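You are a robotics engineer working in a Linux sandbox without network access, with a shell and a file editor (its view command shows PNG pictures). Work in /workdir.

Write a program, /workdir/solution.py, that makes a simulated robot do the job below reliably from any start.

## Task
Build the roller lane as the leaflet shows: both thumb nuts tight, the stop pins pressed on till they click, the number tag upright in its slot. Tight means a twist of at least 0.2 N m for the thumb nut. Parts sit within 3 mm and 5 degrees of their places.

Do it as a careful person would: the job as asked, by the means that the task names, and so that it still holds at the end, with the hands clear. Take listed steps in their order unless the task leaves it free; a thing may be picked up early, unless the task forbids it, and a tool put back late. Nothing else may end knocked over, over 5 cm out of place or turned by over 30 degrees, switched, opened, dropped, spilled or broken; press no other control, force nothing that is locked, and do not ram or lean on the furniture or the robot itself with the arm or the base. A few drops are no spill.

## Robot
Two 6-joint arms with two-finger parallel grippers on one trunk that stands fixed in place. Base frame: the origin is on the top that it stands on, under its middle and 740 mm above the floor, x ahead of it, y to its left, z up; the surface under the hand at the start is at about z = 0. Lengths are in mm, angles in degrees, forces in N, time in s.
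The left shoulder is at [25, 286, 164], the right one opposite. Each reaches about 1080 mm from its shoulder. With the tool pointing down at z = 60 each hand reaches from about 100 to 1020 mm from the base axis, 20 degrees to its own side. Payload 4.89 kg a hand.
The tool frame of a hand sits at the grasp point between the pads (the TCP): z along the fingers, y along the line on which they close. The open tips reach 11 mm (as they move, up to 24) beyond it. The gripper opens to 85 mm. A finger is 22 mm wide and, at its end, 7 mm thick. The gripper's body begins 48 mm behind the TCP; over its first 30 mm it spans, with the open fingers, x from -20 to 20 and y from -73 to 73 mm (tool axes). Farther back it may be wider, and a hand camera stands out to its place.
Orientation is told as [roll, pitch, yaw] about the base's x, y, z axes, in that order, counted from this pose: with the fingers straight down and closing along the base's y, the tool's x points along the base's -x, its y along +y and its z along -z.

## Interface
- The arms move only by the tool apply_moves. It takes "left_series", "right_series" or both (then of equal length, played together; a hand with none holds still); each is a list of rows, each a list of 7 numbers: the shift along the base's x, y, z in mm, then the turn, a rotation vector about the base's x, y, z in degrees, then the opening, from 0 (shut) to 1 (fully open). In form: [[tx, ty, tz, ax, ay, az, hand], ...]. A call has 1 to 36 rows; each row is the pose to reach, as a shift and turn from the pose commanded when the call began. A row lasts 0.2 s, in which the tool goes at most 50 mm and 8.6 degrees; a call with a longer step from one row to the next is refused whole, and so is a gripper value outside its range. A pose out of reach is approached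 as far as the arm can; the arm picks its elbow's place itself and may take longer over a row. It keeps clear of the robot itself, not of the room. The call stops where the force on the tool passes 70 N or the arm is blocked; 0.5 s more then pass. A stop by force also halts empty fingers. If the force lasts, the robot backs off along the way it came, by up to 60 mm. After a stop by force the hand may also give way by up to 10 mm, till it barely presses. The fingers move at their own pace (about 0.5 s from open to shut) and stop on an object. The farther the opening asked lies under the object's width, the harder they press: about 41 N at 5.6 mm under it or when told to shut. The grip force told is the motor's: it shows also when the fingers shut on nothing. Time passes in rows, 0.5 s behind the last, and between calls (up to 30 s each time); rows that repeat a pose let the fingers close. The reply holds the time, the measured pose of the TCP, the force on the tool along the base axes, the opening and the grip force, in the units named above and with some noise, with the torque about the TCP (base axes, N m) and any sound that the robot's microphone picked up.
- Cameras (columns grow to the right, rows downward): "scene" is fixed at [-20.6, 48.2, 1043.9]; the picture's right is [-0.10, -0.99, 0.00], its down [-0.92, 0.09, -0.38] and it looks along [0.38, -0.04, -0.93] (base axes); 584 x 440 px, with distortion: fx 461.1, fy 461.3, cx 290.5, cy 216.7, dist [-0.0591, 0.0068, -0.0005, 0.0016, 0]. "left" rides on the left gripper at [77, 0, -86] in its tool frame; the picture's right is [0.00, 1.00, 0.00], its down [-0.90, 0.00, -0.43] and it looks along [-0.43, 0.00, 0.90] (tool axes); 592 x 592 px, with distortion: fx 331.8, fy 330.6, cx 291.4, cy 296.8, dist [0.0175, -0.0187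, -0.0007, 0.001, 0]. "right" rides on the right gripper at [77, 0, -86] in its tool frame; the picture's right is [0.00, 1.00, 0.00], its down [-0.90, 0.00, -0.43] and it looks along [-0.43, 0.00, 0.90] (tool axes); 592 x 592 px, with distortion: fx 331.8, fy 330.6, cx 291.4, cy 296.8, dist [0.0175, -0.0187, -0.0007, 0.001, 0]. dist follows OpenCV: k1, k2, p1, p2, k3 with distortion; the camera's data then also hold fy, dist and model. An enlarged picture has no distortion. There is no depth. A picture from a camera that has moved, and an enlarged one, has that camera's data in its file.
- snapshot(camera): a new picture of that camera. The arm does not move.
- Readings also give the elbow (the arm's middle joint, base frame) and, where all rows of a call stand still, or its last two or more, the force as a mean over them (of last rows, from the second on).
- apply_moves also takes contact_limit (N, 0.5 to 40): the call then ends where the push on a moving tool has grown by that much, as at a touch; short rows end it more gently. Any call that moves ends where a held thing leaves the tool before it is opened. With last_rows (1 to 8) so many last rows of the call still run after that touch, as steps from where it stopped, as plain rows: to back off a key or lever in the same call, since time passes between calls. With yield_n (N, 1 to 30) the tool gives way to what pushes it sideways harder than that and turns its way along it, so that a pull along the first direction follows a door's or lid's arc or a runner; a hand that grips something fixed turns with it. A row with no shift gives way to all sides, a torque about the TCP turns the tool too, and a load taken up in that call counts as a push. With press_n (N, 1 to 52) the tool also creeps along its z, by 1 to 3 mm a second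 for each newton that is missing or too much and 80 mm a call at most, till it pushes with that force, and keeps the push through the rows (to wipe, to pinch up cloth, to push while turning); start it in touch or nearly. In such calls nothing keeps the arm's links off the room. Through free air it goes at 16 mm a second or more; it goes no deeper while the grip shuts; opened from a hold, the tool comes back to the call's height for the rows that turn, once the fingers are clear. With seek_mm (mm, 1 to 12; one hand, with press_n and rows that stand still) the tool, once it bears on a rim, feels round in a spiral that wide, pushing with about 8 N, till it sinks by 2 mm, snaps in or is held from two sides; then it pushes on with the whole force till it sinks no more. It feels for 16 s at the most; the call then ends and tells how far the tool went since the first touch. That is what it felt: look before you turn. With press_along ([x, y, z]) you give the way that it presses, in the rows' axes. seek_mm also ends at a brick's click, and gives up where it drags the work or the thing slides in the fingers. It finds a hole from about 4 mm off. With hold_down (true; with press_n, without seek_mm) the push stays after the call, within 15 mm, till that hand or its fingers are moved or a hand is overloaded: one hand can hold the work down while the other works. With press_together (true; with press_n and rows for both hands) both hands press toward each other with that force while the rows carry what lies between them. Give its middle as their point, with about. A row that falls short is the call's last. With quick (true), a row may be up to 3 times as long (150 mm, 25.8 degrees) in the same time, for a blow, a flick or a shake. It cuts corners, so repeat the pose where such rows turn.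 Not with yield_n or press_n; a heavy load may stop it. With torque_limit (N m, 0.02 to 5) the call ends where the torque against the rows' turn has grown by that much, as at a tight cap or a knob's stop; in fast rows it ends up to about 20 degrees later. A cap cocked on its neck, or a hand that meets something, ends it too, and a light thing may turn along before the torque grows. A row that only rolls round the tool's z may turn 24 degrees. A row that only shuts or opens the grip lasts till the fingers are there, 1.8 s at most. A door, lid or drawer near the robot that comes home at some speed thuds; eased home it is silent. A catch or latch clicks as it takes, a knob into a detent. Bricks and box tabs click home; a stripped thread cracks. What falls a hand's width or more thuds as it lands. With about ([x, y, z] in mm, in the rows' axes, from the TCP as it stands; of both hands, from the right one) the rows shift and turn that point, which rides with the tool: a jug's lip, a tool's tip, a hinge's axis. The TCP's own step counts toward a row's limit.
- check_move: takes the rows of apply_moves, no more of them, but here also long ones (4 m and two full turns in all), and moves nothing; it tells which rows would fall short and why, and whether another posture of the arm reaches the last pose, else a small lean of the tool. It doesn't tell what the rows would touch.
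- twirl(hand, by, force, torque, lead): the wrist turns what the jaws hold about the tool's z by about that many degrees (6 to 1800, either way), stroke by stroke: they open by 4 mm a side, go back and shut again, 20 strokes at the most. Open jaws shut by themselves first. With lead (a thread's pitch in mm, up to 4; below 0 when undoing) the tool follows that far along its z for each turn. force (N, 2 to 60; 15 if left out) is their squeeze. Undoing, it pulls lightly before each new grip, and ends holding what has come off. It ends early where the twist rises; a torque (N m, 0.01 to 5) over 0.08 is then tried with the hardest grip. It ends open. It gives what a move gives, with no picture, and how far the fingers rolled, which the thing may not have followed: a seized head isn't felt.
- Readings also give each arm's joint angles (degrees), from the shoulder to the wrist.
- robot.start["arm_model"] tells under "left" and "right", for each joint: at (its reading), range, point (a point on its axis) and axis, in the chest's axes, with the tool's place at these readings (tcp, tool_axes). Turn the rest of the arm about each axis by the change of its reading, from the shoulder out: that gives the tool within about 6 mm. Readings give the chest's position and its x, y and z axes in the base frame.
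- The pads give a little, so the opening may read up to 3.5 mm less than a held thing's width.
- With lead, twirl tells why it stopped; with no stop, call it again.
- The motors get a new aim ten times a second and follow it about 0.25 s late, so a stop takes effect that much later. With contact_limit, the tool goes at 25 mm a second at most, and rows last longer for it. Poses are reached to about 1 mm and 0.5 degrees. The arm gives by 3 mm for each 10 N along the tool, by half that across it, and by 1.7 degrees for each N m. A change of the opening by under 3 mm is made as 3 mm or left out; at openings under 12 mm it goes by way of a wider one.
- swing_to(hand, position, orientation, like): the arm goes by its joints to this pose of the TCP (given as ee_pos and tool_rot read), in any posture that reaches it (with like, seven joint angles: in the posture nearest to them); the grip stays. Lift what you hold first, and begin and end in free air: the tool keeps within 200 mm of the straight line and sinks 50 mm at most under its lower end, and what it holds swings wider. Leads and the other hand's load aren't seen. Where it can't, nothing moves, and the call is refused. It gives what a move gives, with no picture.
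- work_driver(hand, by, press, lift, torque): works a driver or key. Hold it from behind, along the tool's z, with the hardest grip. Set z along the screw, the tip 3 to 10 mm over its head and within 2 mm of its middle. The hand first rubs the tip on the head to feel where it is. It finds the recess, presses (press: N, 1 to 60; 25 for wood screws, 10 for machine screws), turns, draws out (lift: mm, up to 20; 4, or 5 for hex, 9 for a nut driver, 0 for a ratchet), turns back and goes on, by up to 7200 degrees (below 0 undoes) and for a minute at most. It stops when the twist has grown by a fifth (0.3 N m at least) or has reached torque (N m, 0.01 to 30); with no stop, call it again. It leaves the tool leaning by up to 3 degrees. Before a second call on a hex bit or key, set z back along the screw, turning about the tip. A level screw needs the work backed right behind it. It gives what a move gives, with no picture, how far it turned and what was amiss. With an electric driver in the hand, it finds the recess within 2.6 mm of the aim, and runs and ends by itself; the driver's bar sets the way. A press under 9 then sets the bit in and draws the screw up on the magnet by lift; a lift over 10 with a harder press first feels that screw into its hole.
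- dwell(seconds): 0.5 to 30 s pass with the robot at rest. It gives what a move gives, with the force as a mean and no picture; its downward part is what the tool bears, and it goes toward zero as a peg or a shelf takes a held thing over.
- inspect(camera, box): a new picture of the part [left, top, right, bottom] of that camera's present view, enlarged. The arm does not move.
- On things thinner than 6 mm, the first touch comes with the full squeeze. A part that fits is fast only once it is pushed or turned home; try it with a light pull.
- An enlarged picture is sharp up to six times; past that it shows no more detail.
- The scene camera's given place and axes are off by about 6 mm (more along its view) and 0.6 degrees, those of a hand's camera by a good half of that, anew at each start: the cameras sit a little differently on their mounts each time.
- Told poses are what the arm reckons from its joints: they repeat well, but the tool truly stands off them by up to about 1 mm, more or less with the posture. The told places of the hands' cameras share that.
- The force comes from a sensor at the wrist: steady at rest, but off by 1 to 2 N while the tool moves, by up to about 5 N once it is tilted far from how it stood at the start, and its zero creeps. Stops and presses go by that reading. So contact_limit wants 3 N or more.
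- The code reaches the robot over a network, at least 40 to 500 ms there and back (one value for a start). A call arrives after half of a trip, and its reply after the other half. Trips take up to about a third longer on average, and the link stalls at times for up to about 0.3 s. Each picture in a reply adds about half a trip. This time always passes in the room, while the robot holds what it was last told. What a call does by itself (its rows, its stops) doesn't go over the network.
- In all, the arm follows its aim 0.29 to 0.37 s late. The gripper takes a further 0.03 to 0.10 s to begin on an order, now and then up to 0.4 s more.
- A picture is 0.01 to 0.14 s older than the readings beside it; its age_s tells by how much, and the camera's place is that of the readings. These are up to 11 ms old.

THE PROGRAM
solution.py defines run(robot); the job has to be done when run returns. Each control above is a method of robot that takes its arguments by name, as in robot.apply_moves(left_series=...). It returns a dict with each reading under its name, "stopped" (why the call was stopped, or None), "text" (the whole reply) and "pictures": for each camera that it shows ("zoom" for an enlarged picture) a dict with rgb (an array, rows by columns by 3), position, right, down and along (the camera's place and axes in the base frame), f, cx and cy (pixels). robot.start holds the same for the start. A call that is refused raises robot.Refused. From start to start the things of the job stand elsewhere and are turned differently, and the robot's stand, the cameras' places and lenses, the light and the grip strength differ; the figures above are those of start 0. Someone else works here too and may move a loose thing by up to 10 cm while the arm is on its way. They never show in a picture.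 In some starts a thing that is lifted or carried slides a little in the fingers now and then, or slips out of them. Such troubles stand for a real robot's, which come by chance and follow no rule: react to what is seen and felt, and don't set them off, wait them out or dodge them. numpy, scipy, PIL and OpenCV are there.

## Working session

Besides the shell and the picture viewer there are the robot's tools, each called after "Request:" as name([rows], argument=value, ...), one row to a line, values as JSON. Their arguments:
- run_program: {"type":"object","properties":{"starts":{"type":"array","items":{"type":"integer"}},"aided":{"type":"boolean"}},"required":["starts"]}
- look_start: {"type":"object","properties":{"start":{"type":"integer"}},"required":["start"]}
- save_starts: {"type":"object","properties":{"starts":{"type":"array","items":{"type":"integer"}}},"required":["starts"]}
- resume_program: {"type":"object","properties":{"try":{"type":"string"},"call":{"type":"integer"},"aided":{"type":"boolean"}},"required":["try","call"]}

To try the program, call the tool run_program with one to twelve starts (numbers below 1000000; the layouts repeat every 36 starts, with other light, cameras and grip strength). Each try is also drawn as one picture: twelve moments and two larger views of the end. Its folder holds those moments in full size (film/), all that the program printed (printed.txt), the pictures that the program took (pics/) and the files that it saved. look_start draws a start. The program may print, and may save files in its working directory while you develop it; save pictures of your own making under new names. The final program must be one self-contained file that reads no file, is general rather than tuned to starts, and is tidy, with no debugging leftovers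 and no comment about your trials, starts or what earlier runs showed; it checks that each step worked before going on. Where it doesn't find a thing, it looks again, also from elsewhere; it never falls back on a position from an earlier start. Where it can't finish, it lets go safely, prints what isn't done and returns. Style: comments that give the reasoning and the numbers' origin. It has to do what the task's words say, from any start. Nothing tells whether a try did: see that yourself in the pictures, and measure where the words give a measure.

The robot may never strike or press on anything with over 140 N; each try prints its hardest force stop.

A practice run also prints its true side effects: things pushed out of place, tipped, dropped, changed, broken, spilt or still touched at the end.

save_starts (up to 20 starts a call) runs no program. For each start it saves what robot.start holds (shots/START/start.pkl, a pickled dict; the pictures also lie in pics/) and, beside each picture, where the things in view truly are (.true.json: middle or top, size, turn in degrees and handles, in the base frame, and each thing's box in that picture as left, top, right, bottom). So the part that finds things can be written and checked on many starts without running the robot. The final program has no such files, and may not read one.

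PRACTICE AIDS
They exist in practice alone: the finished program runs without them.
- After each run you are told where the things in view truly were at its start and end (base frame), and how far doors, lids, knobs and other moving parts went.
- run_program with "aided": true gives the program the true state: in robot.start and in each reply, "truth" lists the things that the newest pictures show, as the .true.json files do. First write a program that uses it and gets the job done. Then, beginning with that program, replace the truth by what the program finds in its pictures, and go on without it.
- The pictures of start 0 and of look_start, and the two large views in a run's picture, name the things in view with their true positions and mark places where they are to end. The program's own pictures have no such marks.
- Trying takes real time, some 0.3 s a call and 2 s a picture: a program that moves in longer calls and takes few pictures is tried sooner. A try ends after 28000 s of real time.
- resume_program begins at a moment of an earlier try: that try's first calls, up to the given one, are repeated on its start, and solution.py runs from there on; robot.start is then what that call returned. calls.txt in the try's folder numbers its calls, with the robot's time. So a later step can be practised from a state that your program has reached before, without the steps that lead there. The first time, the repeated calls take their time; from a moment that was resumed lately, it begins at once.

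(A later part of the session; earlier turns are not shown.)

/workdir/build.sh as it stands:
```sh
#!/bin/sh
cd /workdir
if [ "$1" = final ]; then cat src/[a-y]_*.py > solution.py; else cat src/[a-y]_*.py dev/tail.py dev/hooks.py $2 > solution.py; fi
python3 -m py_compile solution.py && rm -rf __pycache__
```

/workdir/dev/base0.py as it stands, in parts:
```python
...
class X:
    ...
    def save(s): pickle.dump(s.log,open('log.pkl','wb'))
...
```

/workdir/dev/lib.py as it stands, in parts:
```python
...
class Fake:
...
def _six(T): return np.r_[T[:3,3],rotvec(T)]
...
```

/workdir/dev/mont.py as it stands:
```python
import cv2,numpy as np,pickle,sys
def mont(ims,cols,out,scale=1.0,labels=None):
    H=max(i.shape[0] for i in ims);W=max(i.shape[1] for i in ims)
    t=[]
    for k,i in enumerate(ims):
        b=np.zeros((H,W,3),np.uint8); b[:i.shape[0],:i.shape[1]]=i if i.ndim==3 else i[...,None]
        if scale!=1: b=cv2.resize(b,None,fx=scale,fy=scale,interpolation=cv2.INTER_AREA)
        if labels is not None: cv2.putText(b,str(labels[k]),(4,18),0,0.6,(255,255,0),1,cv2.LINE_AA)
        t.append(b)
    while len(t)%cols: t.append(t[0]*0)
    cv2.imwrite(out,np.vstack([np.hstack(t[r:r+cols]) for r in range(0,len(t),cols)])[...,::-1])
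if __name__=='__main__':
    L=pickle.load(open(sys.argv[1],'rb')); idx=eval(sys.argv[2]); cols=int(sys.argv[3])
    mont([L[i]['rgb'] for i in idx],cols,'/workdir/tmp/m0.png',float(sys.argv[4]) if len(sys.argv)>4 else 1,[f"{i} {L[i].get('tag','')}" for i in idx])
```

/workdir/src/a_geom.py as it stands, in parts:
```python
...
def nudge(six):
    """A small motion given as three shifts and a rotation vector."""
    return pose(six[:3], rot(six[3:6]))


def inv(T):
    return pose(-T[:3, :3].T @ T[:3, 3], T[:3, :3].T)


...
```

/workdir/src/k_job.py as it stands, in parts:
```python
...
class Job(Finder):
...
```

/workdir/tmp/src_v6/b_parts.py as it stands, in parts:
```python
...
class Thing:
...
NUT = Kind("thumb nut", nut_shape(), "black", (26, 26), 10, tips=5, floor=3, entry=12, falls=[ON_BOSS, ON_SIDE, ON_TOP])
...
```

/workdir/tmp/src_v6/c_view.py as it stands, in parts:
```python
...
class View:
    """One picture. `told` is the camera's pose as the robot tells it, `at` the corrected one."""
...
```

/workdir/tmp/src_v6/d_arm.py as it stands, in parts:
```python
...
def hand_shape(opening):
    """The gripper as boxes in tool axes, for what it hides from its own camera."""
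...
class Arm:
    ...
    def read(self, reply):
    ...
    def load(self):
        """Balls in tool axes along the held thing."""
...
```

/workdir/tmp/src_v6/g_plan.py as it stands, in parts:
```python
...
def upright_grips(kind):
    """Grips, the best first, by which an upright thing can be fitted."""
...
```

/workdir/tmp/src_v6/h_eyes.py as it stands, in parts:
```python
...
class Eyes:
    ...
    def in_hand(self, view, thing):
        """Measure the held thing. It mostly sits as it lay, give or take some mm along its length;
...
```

```bash
cd /workdir && awk '$1>=270 {printf "%s:%s%s ", $1, $2, ($4=="snapshot"?"S":"")}' runs/043_start130/calls.txt; echo; echo; awk '$1>=270 {printf "%s:%s%s ", $1, $2, ($4=="snapshot"?"S":"")}' runs/043_start135/calls.txt
```

```text
270:605.7 271:610.4 272:615.3 273:620.1 274:622.3 275:622.3S 276:626.1 277:626.2S 278:630.0 279:630.0S 280:643.7 281:648.4 282:653.2 283:658.1 284:660.8 285:660.9S 286:663.4 287:663.5S 288:667.3 289:667.3S 290:670.9 291:671.0S 292:675.8 293:677.7 294:682.5 295:682.5S 296:687.3 297:689.4 298:689.5S 299:692.5 300:692.5S 301:701.6 302:706.4 303:707.5 304:712.3 305:717.0 306:721.7 307:723.1 308:723.1S 309:726.5 310:726.6S 311:730.2 312:730.2S 313:734.0 314:734.1S 315:737.3 316:737.3S 317:743.6 318:746.2 319:746.2S 320:749.0 321:749.1S 322:750.9 323:750.9S 324:761.3 325:761.3S 326:764.9 327:765.0S 328:768.6 329:768.6S 330:779.6 331:784.4 332:787.1 333:787.2S 334:790.7 335:790.8S 336:795.6 337:797.7 338:797.8S 339:810.2 340:812.1 341:812.1S 342:815.9 343:816.0S 344:819.8 345:819.8S 346:833.0 347:835.1 348:835.2S 349:838.8 350:838.8S 351:842.4 352:842.5S 353:856.1 354:860.6 355:860.7S 356:864.2 357:864.3S 358:869.1 359:871.2 360:871.3S 361:881.4 362:881.4S 363:882.6 364:883.8 365:887.9 366:889.0 367:890.2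 368:891.3 369:895.5 370:895.5S 371:899.3 372:899.4S 373:904.2 374:906.3 375:906.4S 376:919.8 377:922.8 378:922.8S 379:925.4 380:925.5S 381:929.2 382:929.3S 383:932.9 384:933.0S 385:937.7 386:939.7 387:944.4 388:944.5S 389:949.3 390:951.4 391:951.5S 392:954.4 393:954.5S 394:964.0 395:968.7 396:969.9 397:974.7 398:979.4 399:982.3 400:982.4S 401:984.7 402:984.8S 403:987.2 404:987.3S 405:997.4 406:997.4S 407:1001.2 408:1001.3S 409:1006.1 410:1008.2 411:1008.3S 412:1017.0 413:1021.7 414:1024.7 415:1024.7S 416:1028.5 417:1028.6S 418:1033.4 419:1035.3 420:1035.4S 421:1049.4 422:1051.5 423:1051.6S 424:1055.4 425:1055.4S 426:1059.3 427:1059.3S 428:1074.4 429:1076.3 430:1076.4S 431:1080.2 432:1080.3S 433:1083.9 434:1083.9S 435:1103.8 436:1108.1 437:1108.2S 438:1111.8 439:1111.8S 440:1116.7 441:1118.6 442:1118.7S 443:1136.3 444:1137.6 445:1137.7S 446:1140.3 447:1140.3S 448:1144.1 449:1144.2S 450:1147.8 451:1147.9S 452:1152.7 453:1154.6 454:1159.3 455:1159.4S 456:1164.2 457:1166.4 458:1166.4S 459:1169.4 460:1169.5S 461:1174.3 462:1179.1 463:1180.2 464:1185.2 465:1189.3 466:1189.4S 467:1194.2 468:1196.3 469:1196.4S 470:1200.0 471:1200.1S 472:1204.9 473:1206.6 474:1210.8 475:1210.8S 476:1214.7 477:1214.7S 478:1216.9 479:1217.0S 480:1221.9 481:1224.0 482:1224.1S 483:1232.8 484:1235.2 

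270:673.1 271:674.6 272:676.1 273:677.5 274:678.8 275:680.5 276:680.8S 277:683.9 278:684.1S 279:685.7 280:687.3 281:691.3 282:692.6 283:693.9 284:695.8 285:698.1 286:698.3S 287:700.1 288:701.4 289:704.2 290:709.4 291:715.1 292:720.4 293:725.3 294:730.2 295:735.5 296:740.9 297:746.2 298:751.1 299:756.4 300:761.3 301:766.6 302:771.5 303:776.4 304:781.3 305:786.2 306:791.1 307:796.5 308:801.4 309:806.3 310:811.2 311:816.5 312:821.4 313:826.7 314:832.4 315:837.3 316:842.2 317:847.6 318:852.5 319:857.4 320:862.6 321:867.5 322:868.8 323:870.2 324:871.7 325:873.2 326:874.7 327:876.2 328:877.7 329:879.3 330:880.8 331:882.3 332:883.8 333:885.3 334:886.8 335:888.3 336:889.8 337:891.3 338:892.8 339:894.3 340:895.8 341:897.3 342:899.0 343:900.3 344:901.6 345:903.3 346:903.6S 347:905.4 348:905.7S 349:909.8 350:910.0S 351:914.1 352:914.4S 353:928.7 354:931.2 355:931.4S 356:932.9 357:934.4 358:938.4 359:939.7 360:941.0 361:942.6 362:944.4 363:944.7S 364:948.7 365:949.0S 366:953.1 367:953.3S 368:967.9 369:969.2 370:969.5S 371:971.0 372:972.4 373:976.2 374:977.6 375:978.9 376:980.4 377:981.9 378:983.5 379:983.7S 380:987.8 381:988.1S 382:992.2 383:992.4S 384:1008.9 385:1010.9 386:1011.1S 387:1012.6 388:1013.9 389:1017.9 390:1019.2 391:1020.5 392:1022.2 393:1026.4 394:1026.7S 395:1030.9 396:1031.2S 397:1036.3 398:1038.0 399:1038.3S 400:1053.0 401:1058.7 402:1060.9 403:1065.9 404:1070.8 405:1072.3 406:1072.6S 407:1075.5 408:1075.7S 409:1079.8 410:1080.1S 411:1083.9 412:1084.2S 413:1089.3 414:1091.4 415:1096.5 416:1100.8 417:1101.2S 418:1107.2 419:1109.5 420:1109.8S 421:1113.0 422:1113.4S 423:1123.7 424:1128.6 425:1130.4 426:1135.5 427:1140.4 428:1143.1 429:1143.4S 430:1145.2 431:1145.5S 432:1147.8 433:1148.1S 434:1165.7 435:1167.6 436:1172.8 437:1177.5 438:1177.8S 439:1182.9 440:1186.4 441:1186.7S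 442:1190.2 443:1190.5S 444:1210.1 445:1215.1 446:1218.1 447:1218.3S 448:1223.5 449:1228.4 450:1230.1 451:1230.4S 452:1232.7 453:1233.0S 454:1255.9 455:1260.0 456:1260.3S 457:1264.3 458:1264.6S 459:1268.5 460:1268.8S 461:1290.0 462:1292.7 463:1293.0S 464:1297.1 465:1297.4S 466:1301.3 467:1301.5S 468:1321.3 469:1321.6S 470:1323.2 471:1324.5 472:1328.3 473:1329.7 474:1331.0 475:1332.6 476:1334.2 477:1339.3 478:1341.5 479:1341.7S 480:1345.8 481:1346.1S 482:1350.2 483:1350.5S 484:1368.1 485:1368.4S 486:1370.0 487:1371.3 488:1375.2 489:1376.6 490:1377.9 491:1379.4 492:1380.7 493:1385.8 494:1387.9 495:1388.1S 496:1392.2 497:1392.5S 498:1396.5 499:1396.8S 500:1419.0 501:1423.8 502:1426.8 503:1431.9 504:1436.8 505:1438.3 506:1438.6S 507:1441.4 508:1441.8S 509:1445.8 510:1446.1S 511:1450.0 512:1450.3S 513:1455.4 514:1457.5 515:1462.4 516:1463.8 517:1464.1S 518:1469.2 519:1471.3 520:1471.6S 521:1474.8 522:1475.1S 523:1480.3 524:1485.2 525:1486.9 526:1491.9 527:1496.2 528:1496.5S 529:1501.6 530:1503.9 531:1504.2S 532:1508.1 533:1508.3S 534:1513.5 535:1515.2 536:1520.1 537:1520.4S 538:1524.5 539:1524.8S 540:1528.2 541:1528.5S 542:1533.6 543:1536.0 544:1536.2S 545:1541.0 546:1547.1 547:1550.5 
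```

```bash
cd /workdir && cat > dev/sheet.py <<'EOF'
import sys, glob, os
from PIL import Image, ImageDraw
out, run, nums = sys.argv[1], sys.argv[2], sys.argv[3:]
n = 4 if len(nums) > 6 else 3
W = 1400 // n
sheet = Image.new("RGB", (W * n, W * ((len(nums) + n - 1) // n)))
for k, num in enumerate(nums):
    p = glob.glob(f"runs/{run}/pics/{int(num):03d}_*.png")[0]
    im = Image.open(p).convert("RGB").resize((W, W), Image.LANCZOS)
    ImageDraw.Draw(im).text((4, 4), os.path.basename(p), fill=(255, 255, 0))
    sheet.paste(im, (k % n * W, k // n * W))
sheet.save(out)
EOF
ls runs/043_start130/pics | sed 's/\.json//;s/\.png//' | sort -nu | tr '\n' ' ' | cut -c1-900; echo; awk '$1>=170 && $1<272 {printf "%s:%s%s ", $1, $2, ($4=="snapshot"?"S":"")}' runs/043_start130/calls.txt; python3 dev/sheet.py tmp/s135.png 043_start135 321 329 394 396 398 400 403 412 414 416 419 428
```

```text
000_left 006_left 009_left 011_left 014_left 017_right 021_right 024_right 029_right 032_right 034_right 037_right 039_right 042_right 052_right 060_right 063_right 073_right 081_right 084_right 093_right 101_right 104_right 113_right 121_right 125_right 135_right 143_right 146_right 157_right 164_right 168_right 178_right 185_right 188_right 196_right 204_right 206_right 215_right 222_right 224_right 233_right 296_right 298_right 306_right 316_right 318_right 320_right 327_left 329_left 331_left 333_left 338_right 341_right 343_right 352_left 354_left 356_left 358_left 360_left 363_left 365_left 367_left 370_left 372_left 374_left 378_left 380_left 383_left 387_left 389_left 391_left 394_left 396_left 398_left 402_left 404_left 407_left 409_left 417_left 419_left 423_left 426_left 428_left 430_left 432_left 436_right 439_right 442_right 449_left 451_left 453_left 455_left 457_left 461_l

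170:346.8 171:347.9 172:349.5 173:349.5S 174:352.0 175:352.1S 176:354.4 177:355.7 178:359.0 179:360.1 180:361.3 181:363.0 182:364.3 183:364.4S 184:366.1 185:367.2 186:371.9 187:373.1 188:374.2 189:375.7 190:375.8S 191:379.4 192:379.4S 193:380.8 194:382.1 195:385.8 196:387.0 197:388.1 198:389.8 199:392.2 200:392.3S 201:394.0 202:395.1 203:397.7 204:402.2 205:407.4 206:412.1 207:417.3 208:422.0 209:427.2 210:431.9 211:437.1 212:441.8 213:446.9 214:451.7 215:456.4 216:461.1 217:465.9 218:470.6 219:475.3 220:480.1 221:484.8 222:489.5 223:494.2 224:499.0 225:503.7 226:508.4 227:513.2 228:518.1 229:522.9 230:528.0 231:533.1 232:537.8 233:542.6 234:547.3 235:552.0 236:553.5 237:554.8 238:555.9 239:557.1 240:558.4 241:559.7 242:561.0 243:562.4 244:563.7 245:565.0 246:566.4 247:567.7 248:569.0 249:570.4 250:571.7 251:573.0 252:574.3 253:575.9 254:577.0 255:578.5 256:578.6S 257:582.3 258:582.3S 259:583.7 260:585.0 261:588.7 262:590.2 263:591.4 264:593.1 265:596.0 266:596.1S 267:597.6 268:598.7 269:601.1 270:605.7 271:610.4 
```

View /workdir/tmp/s135.png

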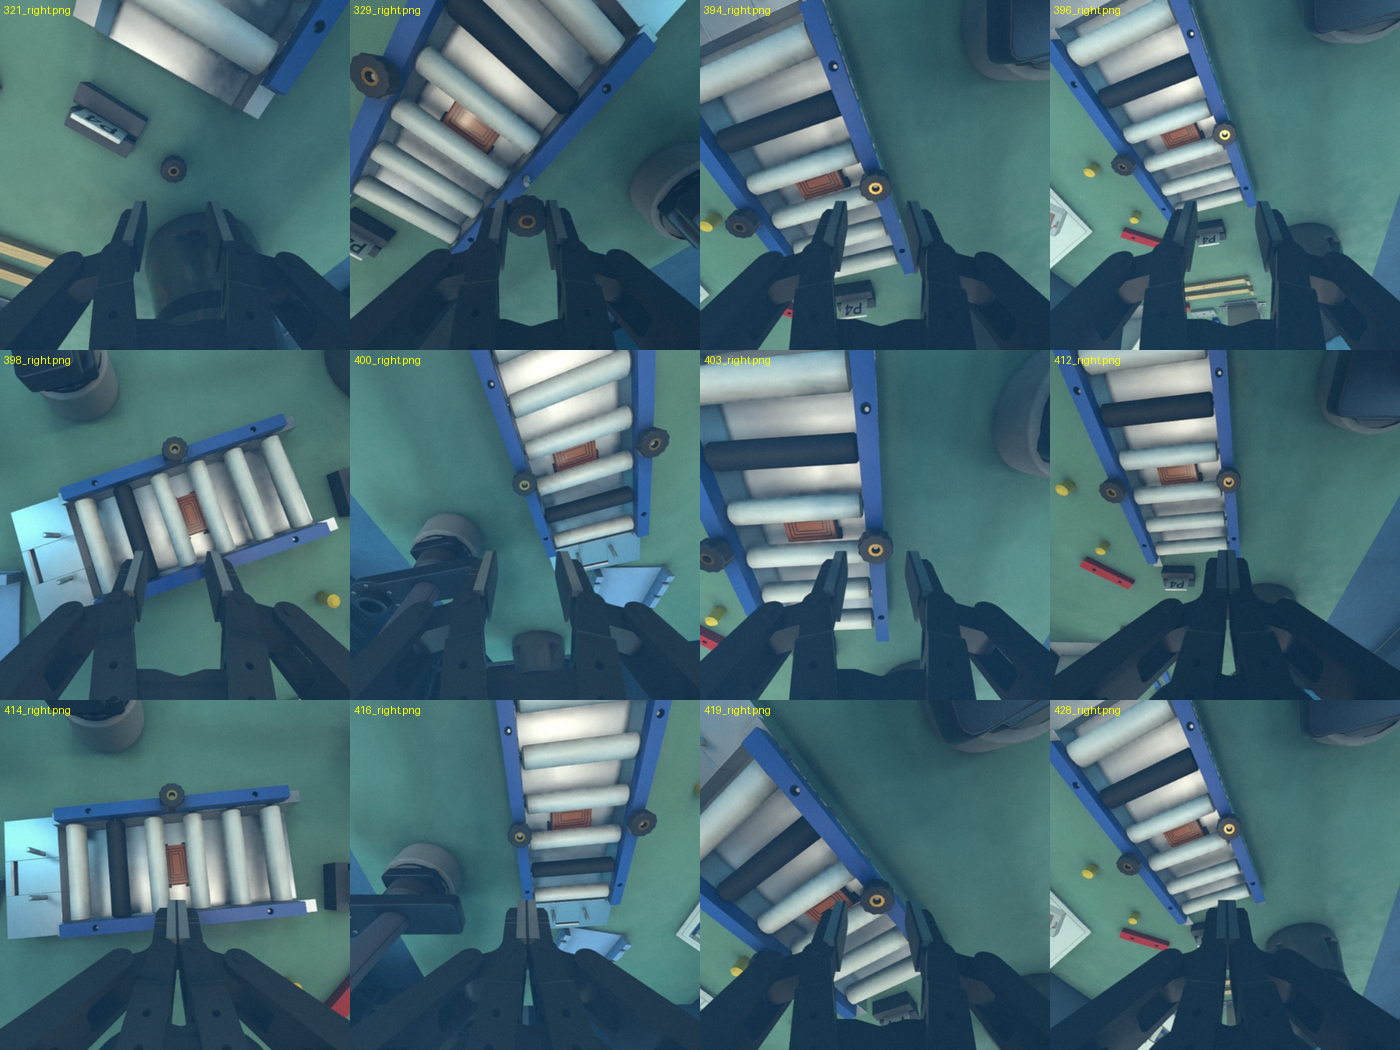

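```bash
cd /workdir && python3 dev/sheet.py tmp/s130.png 043_start130 298 306 316 318 320 338 341 343 417 419 423 426 && cp solution.py tmp/final_v6.py && ./build.sh
```

```text
(no output)
```

View /workdir/tmp/s130.png

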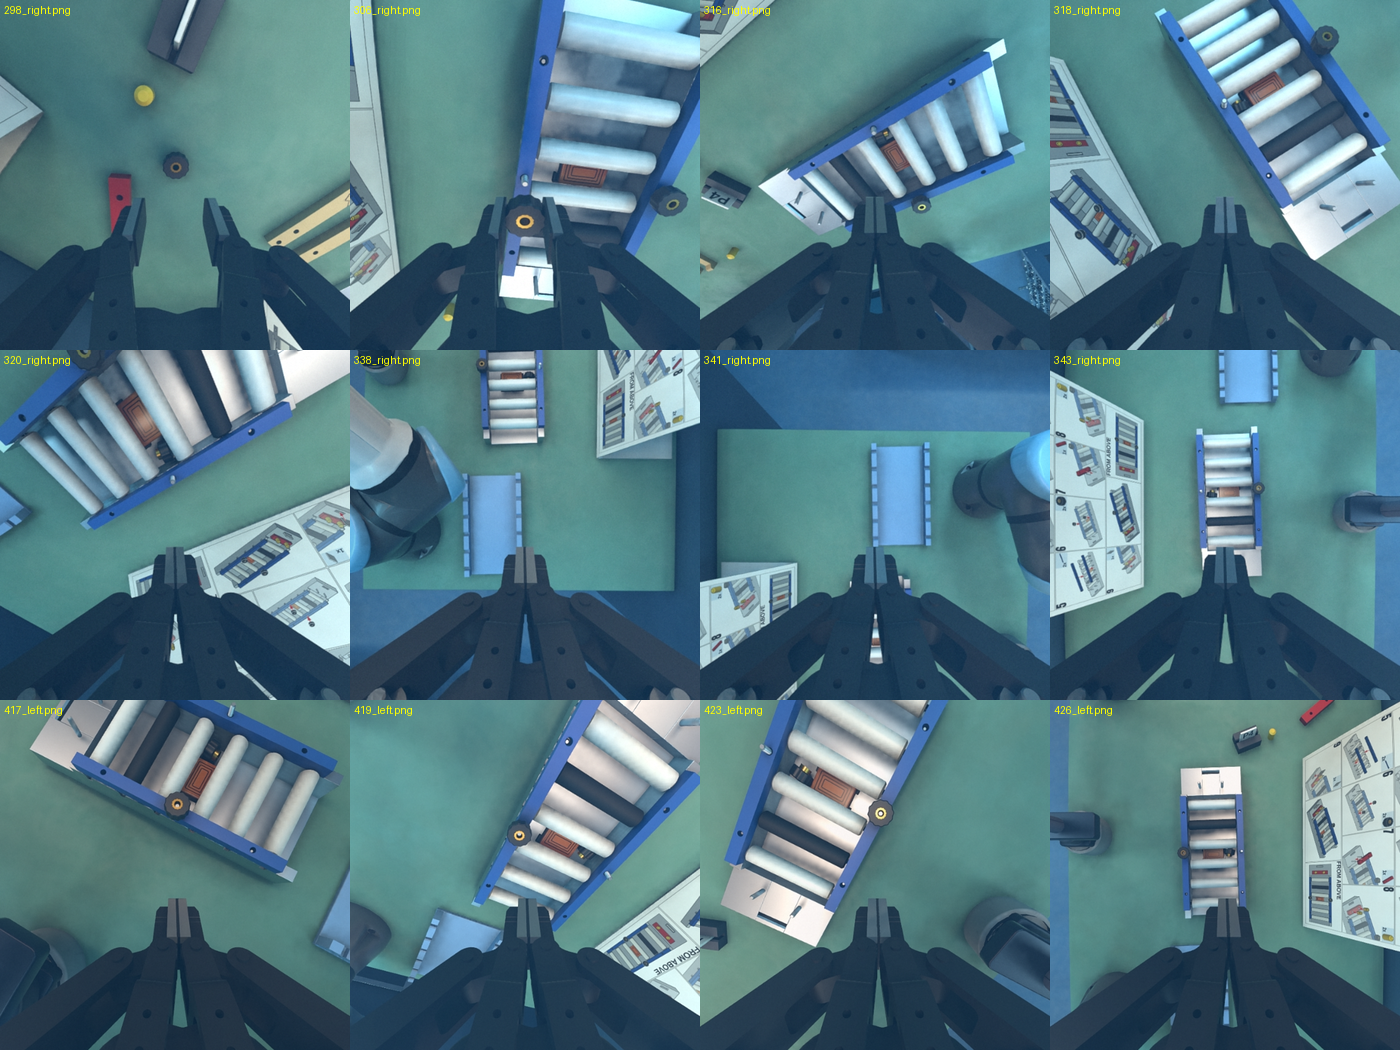

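Request:
run_program(starts=[130,135], aided=true)

```text
start 130: the program ran to its end; ended at 944 s after 404 calls; force stops 0; side effects: none; picture: runs/044_start130/film.png
truly, at the start (base frame, mm): lane frame middle [314.0, -18.0, 33.0], turned -88.0 degrees; tag reader middle [269.0, 317.0, 8.0], turned 105.0 degrees; lane roller middle [267.0, -296.0, 24.0], turned -89.0 degrees; brake roller middle [271.0, -464.0, 24.0], turned -89.0 degrees; lane roller middle [268.0, -338.0, 24.0], turned -89.0 degrees; lane roller middle [269.0, -380.0, 24.0], turned -89.0 degrees; lane roller middle [270.0, -422.0, 24.0], turned -89.0 degrees; lane roller middle [272.0, -506.0, 24.0], turned -89.0 degrees; guide rail middle [421.0, 7.0, 7.0], turned -89.0 degrees; guide rail middle [485.0, 42.0, 7.0], turned -96.0 degrees; stop bar middle [567.0, 315.0, 6.0], turned 131.0 degrees; number tag middle [389.0, 234.0, 24.0], turned 22.0 degrees; thumb nut middle [476.0, 314.0, 9.0], turned 62.0 degrees; stop pin middle [450.0, 247.0, 11.0], turned -113.0 degrees; thumb nut middle [128.0, 186.0, 9.0], turned -3.0 degrees; stop pin middle [262.0, 379.0, 11.0], turned 76.0 degrees
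truly, at the end (base frame, mm): lane frame middle [313.0, -19.0, 33.0], turned -88.0 degrees; tag reader middle [313.0, -47.0, 15.0], turned 92.0 degrees; lane roller middle [313.0, -23.0, 35.0], turned -88.0 degrees; brake roller middle [311.0, 23.0, 35.0], turned -88.0 degrees; lane roller middle [319.0, -161.0, 35.0], turned 92.0 degrees; lane roller middle [317.0, -115.0, 35.0], turned 92.0 degrees; lane roller middle [316.0, -69.0, 35.0], turned 92.0 degrees; lane roller middle [309.0, 68.0, 35.0], turned -88.0 degrees; guide rail middle [378.0, -44.0, 47.0], turned -88.0 degrees; guide rail middle [250.0, -49.0, 47.0], turned -88.0 degrees; stop bar middle [308.0, 112.0, 36.0], turned 93.0 degrees; number tag middle [306.0, 147.0, 34.0], turned 2.0 degrees; thumb nut middle [378.0, -44.0, 62.0], turned 82.0 degrees; stop pin middle [281.0, 110.0, 53.0], turned -109.0 degrees; thumb nut middle [250.0, -49.0, 62.0], turned 1.0 degrees; stop pin middle [333.0, 113.0, 53.0], turned 68.0 degrees
The lane is built.

start 135: the program ran to its end; ended at 1072 s after 416 calls; force stops 0; side effects: none; picture: runs/044_start135/film.png
truly, at the start (base frame, mm): lane frame middle [217.0, 72.0, 33.0], turned 94.0 degrees; tag reader middle [198.0, 469.0, 8.0], turned 89.0 degrees; lane roller middle [293.0, -167.0, 24.0], turned -104.0 degrees; brake roller middle [254.0, -330.0, 24.0], turned -104.0 degrees; lane roller middle [283.0, -207.0, 24.0], turned -104.0 degrees; lane roller middle [273.0, -248.0, 24.0], turned -104.0 degrees; lane roller middle [263.0, -289.0, 24.0], turned -104.0 degrees; lane roller middle [244.0, -371.0, 24.0], turned -104.0 degrees; guide rail middle [338.0, 26.0, 7.0], turned -90.0 degrees; guide rail middle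 [429.0, 36.0, 7.0], turned -93.0 degrees; stop bar middle [376.0, 309.0, 6.0], turned 46.0 degrees; number tag middle [238.0, 312.0, 24.0], turned -2.0 degrees; thumb nut middle [162.0, 323.0, 9.0], turned 8.0 degrees; stop pin middle [372.0, 124.0, 11.0], turned 38.0 degrees; thumb nut middle [297.0, 444.0, 9.0], turned -102.0 degrees; stop pin middle [360.0, 237.0, 11.0], turned 83.0 degrees
truly, at the end (base frame, mm): lane frame middle [216.0, 71.0, 33.0], turned 94.0 degrees; tag reader middle [214.0, 98.0, 15.0], turned -86.0 degrees; lane roller middle [216.0, 75.0, 35.0], turned -86.0 degrees; brake roller middle [220.0, 30.0, 35.0], turned -86.0 degrees; lane roller middle [214.0, 122.0, 35.0], turned -86.0 degrees; lane roller middle [209.0, 167.0, 35.0], turned -86.0 degrees; lane roller middle [207.0, 213.0, 35.0], turned -86.0 degrees; lane roller middle [223.0, -16.0, 35.0], turned 94.0 degrees; guide rail middle [278.0, 103.0, 47.0], turned -86.0 degrees; guide rail middle [151.0, 95.0, 47.0], turned -86.0 degrees; stop bar middle [226.0, -59.0, 36.0], turned -85.0 degrees; number tag middle [229.0, -95.0, 34.0], turned 4.0 degrees; thumb nut middle [151.0, 94.0, 62.0], turned -11.0 degrees; stop pin middle [252.0, -57.0, 53.0], turned 38.0 degrees; thumb nut middle [278.0, 103.0, 62.0], turned -69.0 degrees; stop pin middle [200.0, -61.0, 53.0], turned 72.0 degrees
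The lane is built.
```

```bash
cd /workdir && cat > dev/probe.py <<'EOF'
import numpy as np
from PIL import Image
def run(robot):
    s = robot.start
    t = s["text"]
    print("\n".join(l for l in t.split("\n") if not l.startswith(("left_", "chest")) and "elbow" not in l)[:900])
    r = robot.snapshot(camera="right")
    for x in r.get("truth") or []:
        if "nut" in x["name"] or "frame" in x["name"]:
            print(x["name"], x["centre"], x.get("tilt"), x.get("yaw"))
    robot.snapshot(camera="scene")
EOF
cp dev/probe.py solution.py
```

```text
(no output)
```

Request:
resume_program(try="043_start130", call=269, aided=true)

```text
start 130: the program ran to its end; ended at 601 s after 2 calls; force stops 0; side effects: rl nut1 is still touched; picture: runs/045_start130/film.png
truly, at the start (base frame, mm): lane frame middle [314.0, -18.0, 33.0], turned -88.0 degrees; tag reader middle [269.0, 317.0, 8.0], turned 105.0 degrees; lane roller middle [267.0, -296.0, 24.0], turned -89.0 degrees; brake roller middle [271.0, -464.0, 24.0], turned -89.0 degrees; lane roller middle [268.0, -338.0, 24.0], turned -89.0 degrees; lane roller middle [269.0, -380.0, 24.0], turned -89.0 degrees; lane roller middle [270.0, -422.0, 24.0], turned -89.0 degrees; lane roller middle [272.0, -506.0, 24.0], turned -89.0 degrees; guide rail middle [421.0, 7.0, 7.0], turned -89.0 degrees; guide rail middle [485.0, 42.0, 7.0], turned -96.0 degrees; stop bar middle [567.0, 315.0, 6.0], turned 131.0 degrees; number tag middle [389.0, 234.0, 24.0], turned 22.0 degrees; thumb nut middle [476.0, 314.0, 9.0], turned 62.0 degrees; stop pin middle [450.0, 247.0, 11.0], turned -113.0 degrees; thumb nut middle [128.0, 186.0, 9.0], turned -3.0 degrees; stop pin middle [262.0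, 379.0, 11.0], turned 76.0 degrees
truly, at the end (base frame, mm): lane frame middle [313.0, -19.0, 33.0], turned -88.0 degrees; tag reader middle [313.0, -46.0, 15.0], turned 92.0 degrees; lane roller middle [314.0, -24.0, 35.0], turned -87.0 degrees; brake roller middle [311.0, 23.0, 35.0], turned -87.0 degrees; lane roller middle [319.0, -162.0, 35.0], turned 92.0 degrees; lane roller middle [317.0, -116.0, 35.0], turned 92.0 degrees; lane roller middle [315.0, -70.0, 35.0], turned 92.0 degrees; lane roller middle [310.0, 68.0, 35.0], turned -88.0 degrees; guide rail middle [378.0, -44.0, 47.0], turned -88.0 degrees; guide rail middle [250.0, -49.0, 47.0], turned -88.0 degrees; stop bar middle [567.0, 315.0, 6.0], turned 131.0 degrees; number tag middle [389.0, 234.0, 24.0], turned 22.0 degrees; thumb nut middle [379.0, -46.0, 75.0], turned 116.0 degrees; stop pin middle [450.0, 247.0, 11.0], turned -113.0 degrees; thumb nut middle [250.0, -49.0, 62.0], turned 4.0 degrees; stop pin middle [262.0, 379.0, 11.0], turned 76.0 degrees
clock: 601.1
right_ee_pos: [378.9, -44.8, 90.9]
right_tool_rot: [0.2, 0.1, 100.4]
right_wrist_force: [-0.6, 0.0, 1.1]
right_ft_torque: [0.04, -0.13, 0.0]
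right_opening: 24.8
right_gripper_force: 36.6
right_joint angles: [33.9, 9.8, 0.0, 119.7, 129.3, 90.0, -66.5]
right joints allow a turn about the tool's z of: [240.0, -100.0]
stopped in row 9 (right hand): the force on the tool changed by as much as was asked; the commanded pose now lies on the row's line, as far along as the tool got
lane frame [313.0, -19.0, 33.0] 0 -88.0
thumb nut [379.0, -46.0, 75.0] 1 116.0
thumb nut [250.0, -49.0, 62.0] 0 4.0
```

```bash
cd /workdir && cat dev/t42.py; cat dev/lib.py; cat runs/043_start130/pics/306_right.json; grep -n "nut\|calibrate" -A0 runs/044_start130/notes.txt | cut -c1-220; sed -n '/===== thumb nut/,/===== stop bar/p' runs/044_start130/notes.txt | cut -c1-220;  sed -n '/===== thumb nut/,/===== stop bar/p' runs/044_start135/notes.txt | cut -c1-220; grep calibrate runs/044_start135/notes.txt
```

```text
exec(open('/workdir/dev/lib.py').read())
import resource
def mem(): return resource.getrusage(resource.RUSAGE_SELF).ru_maxrss//1024
run=sys.argv[1]; s=int(run.split('start')[1]); J=Job(Fake(s%36)); V=pic_views(run,J); print(len(V),mem())
_ft=find_trough
def find_trough(*a):
    r=_ft(*a); print('   ',a[1].name,round(r[0],2),r[1][:2,3].round() if r[1] is not None else None,mem(),flush=True); return r
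_p=patches
def patches(*a):
    r=_p(*a); print('      ',a[1].name,[(round(float(q),2),T[:2,3].round().tolist()) for q,T in r],mem(),flush=True); return r
for n,least in ((7,.45),(14,.2)):
    t0=time.process_time(); print(n,J.find_kit(V[:n],least),'%.0fs'%(time.process_time()-t0),mem(),flush=True)
t0=time.process_time(); J.room.map_out(V); print('map %.0fs'%(time.process_time()-t0),mem())
import pickle,sys,time,glob,json,os
for f in sorted(glob.glob('/workdir/src/[a-y]_*.py')): exec(compile(open(f).read(),f,'exec'))
sys.path.insert(0,'/workdir/dev')
from mont import mont
class Fake:
    def __init__(s,n): s.start=pickle.load(open(f'/workdir/shots/{n}/start.pkl','rb'))
def truth_of(s):
    """all true things of a layout, merged from the saved shots and aided surveys"""
    out=[]
    def add(ts):
        for t in ts:
            if not any(o['name']==t['name'] and norm(np.array(o['centre'])-t['centre'])<6 for o in out): out.append(t)
    for f in glob.glob(f'/workdir/shots/{s%36}/pics/*.true.json'): add(json.load(open(f))['things'])
    for f in glob.glob(f'/workdir/runs/01[2-3]_start{s}/log.pkl'):
        for p in pickle.load(open(f,'rb')): add(p['truth'] or [])
    return out
def survey_views(s,run='012'):
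    rb=Fake(s%36); L,R=Arm(rb,'left'),Arm(rb,'right')
    log=pickle.load(open(f'/workdir/runs/{run}_start{s}/log.pkl','rb')); V=[]
    for p in log:
        rods=POST+L.links(p['q'][0])[1]+R.links(p['q'][1])[1]
        v=View(p,robot_parts=[(hand_shape(p['opening']),p['tool'])]+[rod_shape(*r) for r in rods]); v.hand=p['hand']; V.append(v)
    for h in('left','right'):
        m=mat_colour([v for v in V if v.hand==h])
        for v in V:
            if v.hand==h: v.mat=m
    return V
def paint(v):
    v.colour('mat'); c={k:v.colour(k) for k in v._colours}; v.lookup(('mat',),np.zeros((1,1,3)))
    pal={'mat':(0,120,0),'black':(60,0,60),'white':(255,255,255),'yellow':(255,255,0),'orange':(255,140,0),'red':(255,0,0),'blue':(0,0,255)}
    im=sum(c[k][...,None]*np.array(p) for k,p in pal.items())+np.clip(1-sum(c[k] for k in pal),0,1)[...,None]*128
    return np.where(v._clear[...,None]>.5,np.clip(im,0,255),v.rgb).astype(np.uint8)
def true_room(s):
    rb=Fake(s%36); room=Room([Arm(rb,'left'),Arm(rb,'right')]); T=truth_of(s)
    K={k.name:k for k in (READER,BRAKE,ROLLER,RAIL,NUT,BAR,PIN,TAG)}
    h=np.zeros(GRID.shape[:2]); room.wall=730
    for t in T:
        c=t['centre']; n=t['name']
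        if n=='lane frame': room.frame=Thing(LANE,flat(c[0],c[1],0,t['yaw'])@shift(27.5)); room.things.append(room.frame)
        elif n=='leaflet':
            l=apply(inv(flat(c[0],c[1],0,t['yaw']+90)),GRID); h=np.where((abs(l[...,1])<215)&(l[...,0]>-101),np.minimum(280,(l[...,0]+101)*2.14),0); room.wall=c[0]+125
        elif n in K:
            k=K[n]; z={BRAKE:23.5,ROLLER:23.5,TAG:6}.get(k,0)
            room.things.append(Thing(k,flat(c[0],c[1],z,t['yaw']+(90 if k in(RAIL,TAG) else 0))))
            if k is TAG: room.things.append(Thing(HOLDER,flat(c[0],c[1],0,t['yaw']+90)))
    rs=[t for t in room.things if t.kind in(BRAKE,ROLLER)]
    if len(rs)==6: room.things.append(Thing(ROLLER_TRAY,flat(*np.mean([t.at[:2,3] for t in rs],0),0,yaw_of(rs[0].at))))
    room.set_heights(h); room.table=(GRID[...,0]>-60)&(GRID[...,0]<room.wall)&(abs(GRID[...,1])<620)
    for a in room.arms: a.parked=np.r_[-165,FOLDED,0]
    return room
KINDS={k.name:k for k in (LANE,ROLLER_TRAY,HOLDER,READER,BRAKE,ROLLER,RAIL,NUT,BAR,PIN,TAG)}
def _six(T): return np.r_[T[:3,3],rotvec(T)]
np.set_printoptions(precision=2,suppress=True,linewidth=200)
def load_log(run):
    L=pickle.load(open(f'/workdir/runs/{run}/log.pkl','rb'))
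    for p in L: p['rgb']=cv2.imdecode(p['rgb'],1)
    return L
_A=[Arm(Fake(0),'left'),Arm(Fake(0),'right')]
def view_of(p,without=(),mount=None):
    rods=POST+_A[0].links(p['q'][0])[1]+_A[1].links(p['q'][1])[1]
    v=View(p,p['mount'] if mount is None else mount,p.get('table0',0.0),[(hand_shape(p['opening']),p['tool'])]+[(OVERHANG,pose(a.base)) for a in _A]+[rod_shape(*r) for r in rods],p['mat'])
    v.things=[Thing(KINDS[n],T) for n,T,_ in p['things']]
    return v
def job_of(run,i,L=None):
    """a Job in the state of picture i of a run"""
    L=L or load_log(run); s=int(run.split('start')[1]); J=Job(Fake(s%36)); V=[]
    first=list(itertools.takewhile(lambda p:p['tag']=='overviews',L))
    for p in first:
        v=view_of(p); v.hand=p['hand']; v.things=J.things; V.append(v)
    for a in J.arms:
        a.mat=mat_colour([v for v in V if v.hand==a.name])
        for v in V:
            if v.hand==a.name: v.mat=a.mat
    J.things[:]=[Thing(KINDS[n],T) for n,T,_ in L[len(first)]['things']]
    J.room.map_out(V); J.first=V; set_state(J,L[i]); return J
def set_state(J,p):
    for t,(n,T,pl) in zip(J.things,p['things']): t.at,t.placed,t.lost=T.copy(),pl,False
    for k in p['lost']: J.things[k].lost=True
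    J.frame=next(t for t in J.things if t.kind is LANE)
    for a,q in zip(J.arms,p['q']):
        a.q=q; a.at=a.aim=a.links(q)[0][0]; a.thing=None
        if a.name==p['hand']: J.arm=a; a.at=a.aim=p['tool']; a.opening=a.asked=p['opening']; a.mount_error=p['mount']; a.table=p['table0']
def jview(J,p):
    v=view_of(p); v.things=J.things; v.log=p; return v
def pic_views(run,J):
    """overviews from a run's pics folder"""
    V=[]
    for f in sorted(glob.glob(f'/workdir/runs/{run}/pics/*.json')):
        if '/000_' in f: continue
        p=json.load(open(f)); p['rgb']=cv2.imread(f[:-4]+'png')[...,::-1]; p['position']=np.array(p['position'])
        a=J.arms['right' in os.path.basename(f)]; o=J.arms[a is J.arms[0]]
        tool=View(p).told@inv(a.camera); q=a.joints(tool)[0]
        bl=[(hand_shape(0),tool)]+[(OVERHANG,pose(x.base)) for x in J.arms]+[rod_shape(*r) for r in POST+a.links(q)[1]+o.links(o.parked)[1]]
        v=View(p,robot_parts=bl,things=J.things); v.hand=a.name; V.append(v)
    for a in J.arms:
        a.mat=mat_colour([v for v in V[:7] if v.hand==a.name])
        for v in V:
            if v.hand==a.name: v.mat=a.mat
    return V
{"position": [392.4, -118.0, 209.0], "right": [-0.9836, -0.1806, 0.0016], "down": [-0.1625, 0.8891, 0.4278], "along": [-0.0787, 0.4206, -0.9038], "f": 331.8, "cx": 291.4, "cy": 296.8, "fy": 330.6, "dist": [0.0175, -0.0187, -0.0007, 0.001, 0], "model": "radial", "age_s": 0.031}2:  [31 85s] calibrate right [-1.66  0.48 -3.49  0.14  0.17  0.06] -0.21 err [-0.3 -0.4  0. ] [0.89, 0.77, 0.81, 0.83, 0.8]
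--
92:  [191 374s] choose ===== thumb nut right cost 3.05 tilt 0 135.0 
93:  [193 378s] locate #39 thumb nut [0.5, 0.53, 0.53] err [-0.1  0.  -0.8]
--
103:  [258 578s] choose ===== thumb nut right cost 3.05 tilt 0 135.0 
104:  [260 582s] locate #42 thumb nut [0.25, 0.55, 0.55] err [ 0.7  0.1 -0.7]
  [191 374s] choose ===== thumb nut right cost 3.05 tilt 0 135.0 
  [193 378s] locate #39 thumb nut [0.5, 0.53, 0.53] err [-0.1  0.  -0.8]
  [196 385s] lower proud 0.33 off [-0.19  0.09] deg 0.22 
  [199 389s] pick opening 25.2 grip 36.6
  [201 391s] in_hand #40 [0.74, 0.78, 0.75] [ 0.06 -0.11 -0.35  0.14  0.2  -0.  ] err [ 0.1  0.6 -0.1]
  [201 391s] locate_frame [0.73, 0.73] [314.85 -45.98   0.5 ] -87.61
  [204 397s] lower proud 5.44 off [-0.28  0.25] deg 0.17 touch 0N
   STOP call 237 stopped in row 4 (right hand): the torque grew by the amount asked; the commanded pose is  [249.9, -48.9, 82.3]
  [254 574s] screw_on 0.4 z 53.44
  [258 578s] locate_frame [0.69, 0.7] [314.47 -45.92   0.02] -87.74
  [258 578s] put #41 [(0.64, array([-0.4, -0.5,  0. , -0. ])), (0.64, array([-0.4, -0.5,  0. ,  0. ]))]
  [258 578s] choose ===== thumb nut right cost 3.05 tilt 0 135.0 
  [260 582s] locate #42 thumb nut [0.25, 0.55, 0.55] err [ 0.7  0.1 -0.7]
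  [263 588s] lower proud -0.07 off [ 0.1  -0.46] deg 0.22 
  [266 593s] pick opening 25.2 grip 36.5
  [268 596s] in_hand #43 [0.7, 0.75, 0.7] [-0.3   0.57  0.05  0.02 -0.1  -0.2 ] err [-0.9  0.1 -0.8]
  [268 596s] locate_frame [0.59, 0.59] [313.52 -45.77   0.13] -87.75
  [271 601s] lower proud 5.91 off [-0.21  0.35] deg 0.06 touch 1N
   STOP call 304 stopped in row 4 (right hand): the torque grew by the amount asked; the commanded pose is  [378.0, -43.4, 82.3]
  [319 775s] screw_on 0.4 z 53.85
  [323 779s] locate_frame [0.75, 0.75] [313.86 -45.69   0.12] -87.71
  [323 779s] put #44 [(0.58, array([ 0. , -0.4,  0. ,  0. ])), (0.58, array([ 0. , -0.4,  0. ,  0. ]))]
  [323 779s] choose ===== stop bar right cost 4.94 tilt 10  
  [203 444s] choose ===== thumb nut right cost 3.08 tilt 0 135.0 
  [206 454s] locate #44 thumb nut [0.5, 0.5, 0.5] err [-0.5 -0.3 -0.8]
  [209 462s] lower proud -0.79 off [-0.11  0.02] deg 0.33 
  [212 466s] pick opening 25.2 grip 30.1
  [214 470s] in_hand #45 [0.69, 0.73, 0.71] [-0.03 -0.01  0.61 -0.08  0.3  -0.1 ] err [-0.1 -0.6 -0.3]
  [214 470s] locate_frame [0.67, 0.67] [214.96  97.97   0.22] 93.87
  [217 476s] lower proud 5.63 off [0.46 0.1 ] deg 0.32 touch 0N
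   STOP call 250 stopped in row 4 (right hand): the torque grew by the amount asked; the commanded pose is  [279.1, 102.8, 81.8]
  [264 663s] screw_on 0.31 z 53.46
  [268 667s] locate_frame [0.61, 0.61] [214.78  98.21   0.  ] 93.95
  [268 667s] put #46 [(0.6, array([-0.2, -0.2,  0. , -0. ])), (0.6, array([-0.2, -0.2,  0. , -0. ]))]
  [268 667s] choose ===== thumb nut right cost 6.52 tilt 0 135.0 
  [270 670s] locate #47 thumb nut [0.53, 0.55, 0.55] err [ 0.  -0.9 -0.7]
  [273 678s] lower proud 0.37 off [-0.01  0.54] deg 0.35 
  [276 682s] pick opening 25.6 grip 30.0
  [278 684s] in_hand #48 [0.74, 0.72, 0.77] [-0.13 -0.17 -0.51 -0.17 -0.2  -0.2 ] err [-0.1 -0.1 -1. ]
  [278 684s] locate_frame [0.76, 0.76] [215.05  98.37   0.17] 93.95
  [281 691s] lower proud 5.87 off [0.18 0.42] deg 0.46 touch 0N
   STOP call 314 stopped in row 4 (right hand): the torque grew by the amount asked; the commanded pose is  [150.6, 93.8, 83.0]
  [332 880s] screw_on 0.32 z 53.64
  [336 886s] locate_frame [0.69, 0.69] [214.02  98.06   0.57] 94.19
  [336 886s] put #49 [(0.6, array([-0.4, -0.8,  0.2, -0. ])), (0.6, array([-0.4, -0.8,  0.2, -0. ]))]
  [336 886s] choose ===== stop bar right cost 4.15 tilt 0  
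  [33 103s] calibrate left [-0.42 -0.65 -2.1  -0.12 -0.1   0.2 ] -0.01 err [ 0.1 -1.6 -0. ] [0.71, 0.86, 0.72, 0.73, 0.89]
  [203 444s] calibrate right [-2.41 -1.85 -0.89 -0.11 -0.08 -0.08] 0.24 err [-0.2 -1.3  0. ] [0.65, 0.62, 0.61, 0.72, 0.64]
```

```bash
cd /workdir && ls runs/045_start130/pics && cat > dev/t44.py <<'EOF'
exec(open('/workdir/dev/lib.py').read())
from PIL import Image
J=Job(Fake(130%36)); a=J.arms[1]; J.arm=a
a.mount_error=nudge(np.array([-1.66,0.48,-3.49,0.14,0.17,0.06])); a.table=-0.21
def pv(f,opening):
    p=json.load(open(f)); p['rgb']=cv2.imread(f[:-4]+'png')[...,::-1]; p['position']=np.array(p['position'])
    tool=View(p,table=a.table).told@inv(a.camera)
    a.at=tool; a.opening=opening
    return View(p,a.mount_error,a.table,[(hand_shape(opening),tool)],np.zeros(3),J.things)
_fit=fit
def fit(views,shape,T,*x,**k):
    R,q=_fit(views,shape,T,*x,**k); print('    fit',round(q,2),R[:3,3],'in tool',_six(g.tool@inv(a.at)@R)); return R,q
g=upright_grips(NUT)[0]
ims=[]
for f in ['runs/043_start130/pics/224_right.json','runs/043_start130/pics/306_right.json',sorted(glob.glob('runs/045_start130/pics/*right.json'))[-1]]:
    v=pv(f,25.2); t=Thing(NUT,a.at@inv(g.tool)); a.thing=t; a.held=inv(g.tool); print(f,'tool',a.at[:3,3])
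    J.in_hand(v,t)
    ims.append(cv2.resize(v.rgb[280:440,215:375],None,fx=3,fy=3,interpolation=cv2.INTER_CUBIC))
Image.fromarray(np.hstack(ims)).save('tmp/n130.png')
EOF
python3 dev/t44.py
```

```text
311_right.json
311_right.png
312_scene.json
312_scene.png
runs/043_start130/pics/224_right.json tool [127.75 183.18 108.39]
    fit 0.04 [127.78 178.56  79.78] in tool [ 1.34 -4.58  0.03 -0.   -0.   -0.  ]
    fit 0.09 [125.93 172.48  77.45] in tool [  1.12 -10.94  -2.27   3.08  -0.    -0.01]
    fit 0.13 [122.69 156.89  79.71] in tool [  1.95 -26.83   0.06   0.04  -0.     0.02]Traceback (most recent call last):
  File "/workdir/dev/t44.py", line 17, in <module>
    J.in_hand(v,t)
    ~~~~~~~~~^^^^^
  File "/workdir/src/h_eyes.py", line 260, in in_hand
    raise Trouble("it doesn't show in the fingers as it should")
Trouble: it doesn't show in the fingers as it should
```

View /workdir/tmp/n130.png

```text
The path /workdir/tmp/n130.png does not exist. Please provide a valid path.
```

```bash
cd /workdir && sed -i 's/224_right/233_right/' dev/t44.py && python3 dev/t44.py
```

```text
runs/043_start130/pics/233_right.json tool [250.3  -49.72 123.49]
    fit 0.75 [249.88 -48.57  94.83] in tool [ 0.38  1.08 -0.05  0.03 -0.   -0.  ]
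    fit 0.77 [249.7  -48.25  94.85] in tool [ 0.35  1.44 -0.03  1.45 -0.   -0.  ]
    fit 0.76 [249.79 -48.4   94.65] in tool [ 0.37  1.27 -0.23  0.25 -0.   -0.  ]
runs/043_start130/pics/306_right.json tool [377.76 -42.88 123.68]
    fit 0.72 [377.87 -40.65  95.08] in tool [ 0.61  2.25  0.03  0.03 -0.   -0.  ]
    fit 0.68 [377.94 -40.89  95.62] in tool [ 0.63  2.    0.56  0.69 -0.01 -0.  ]
    fit 0.7 [377.87 -40.62  95.16] in tool [ 0.62  2.27  0.11  0.31 -0.01 -0.  ]
runs/045_start130/pics/311_right.json tool [377.92 -45.43  91.31]
    fit 0.7 [378.03 -43.08  62.7 ] in tool [ 0.63  2.36  0.02  0.03 -0.   -0.  ]
    fit 0.68 [378.06 -43.25  62.94] in tool [ 0.63  2.19  0.26  0.13 -0.   -0.  ]
    fit 0.68 [378.01 -42.98  62.68] in tool [ 0.63  2.46 -0.    0.36 -0.01 -0.  ]
```

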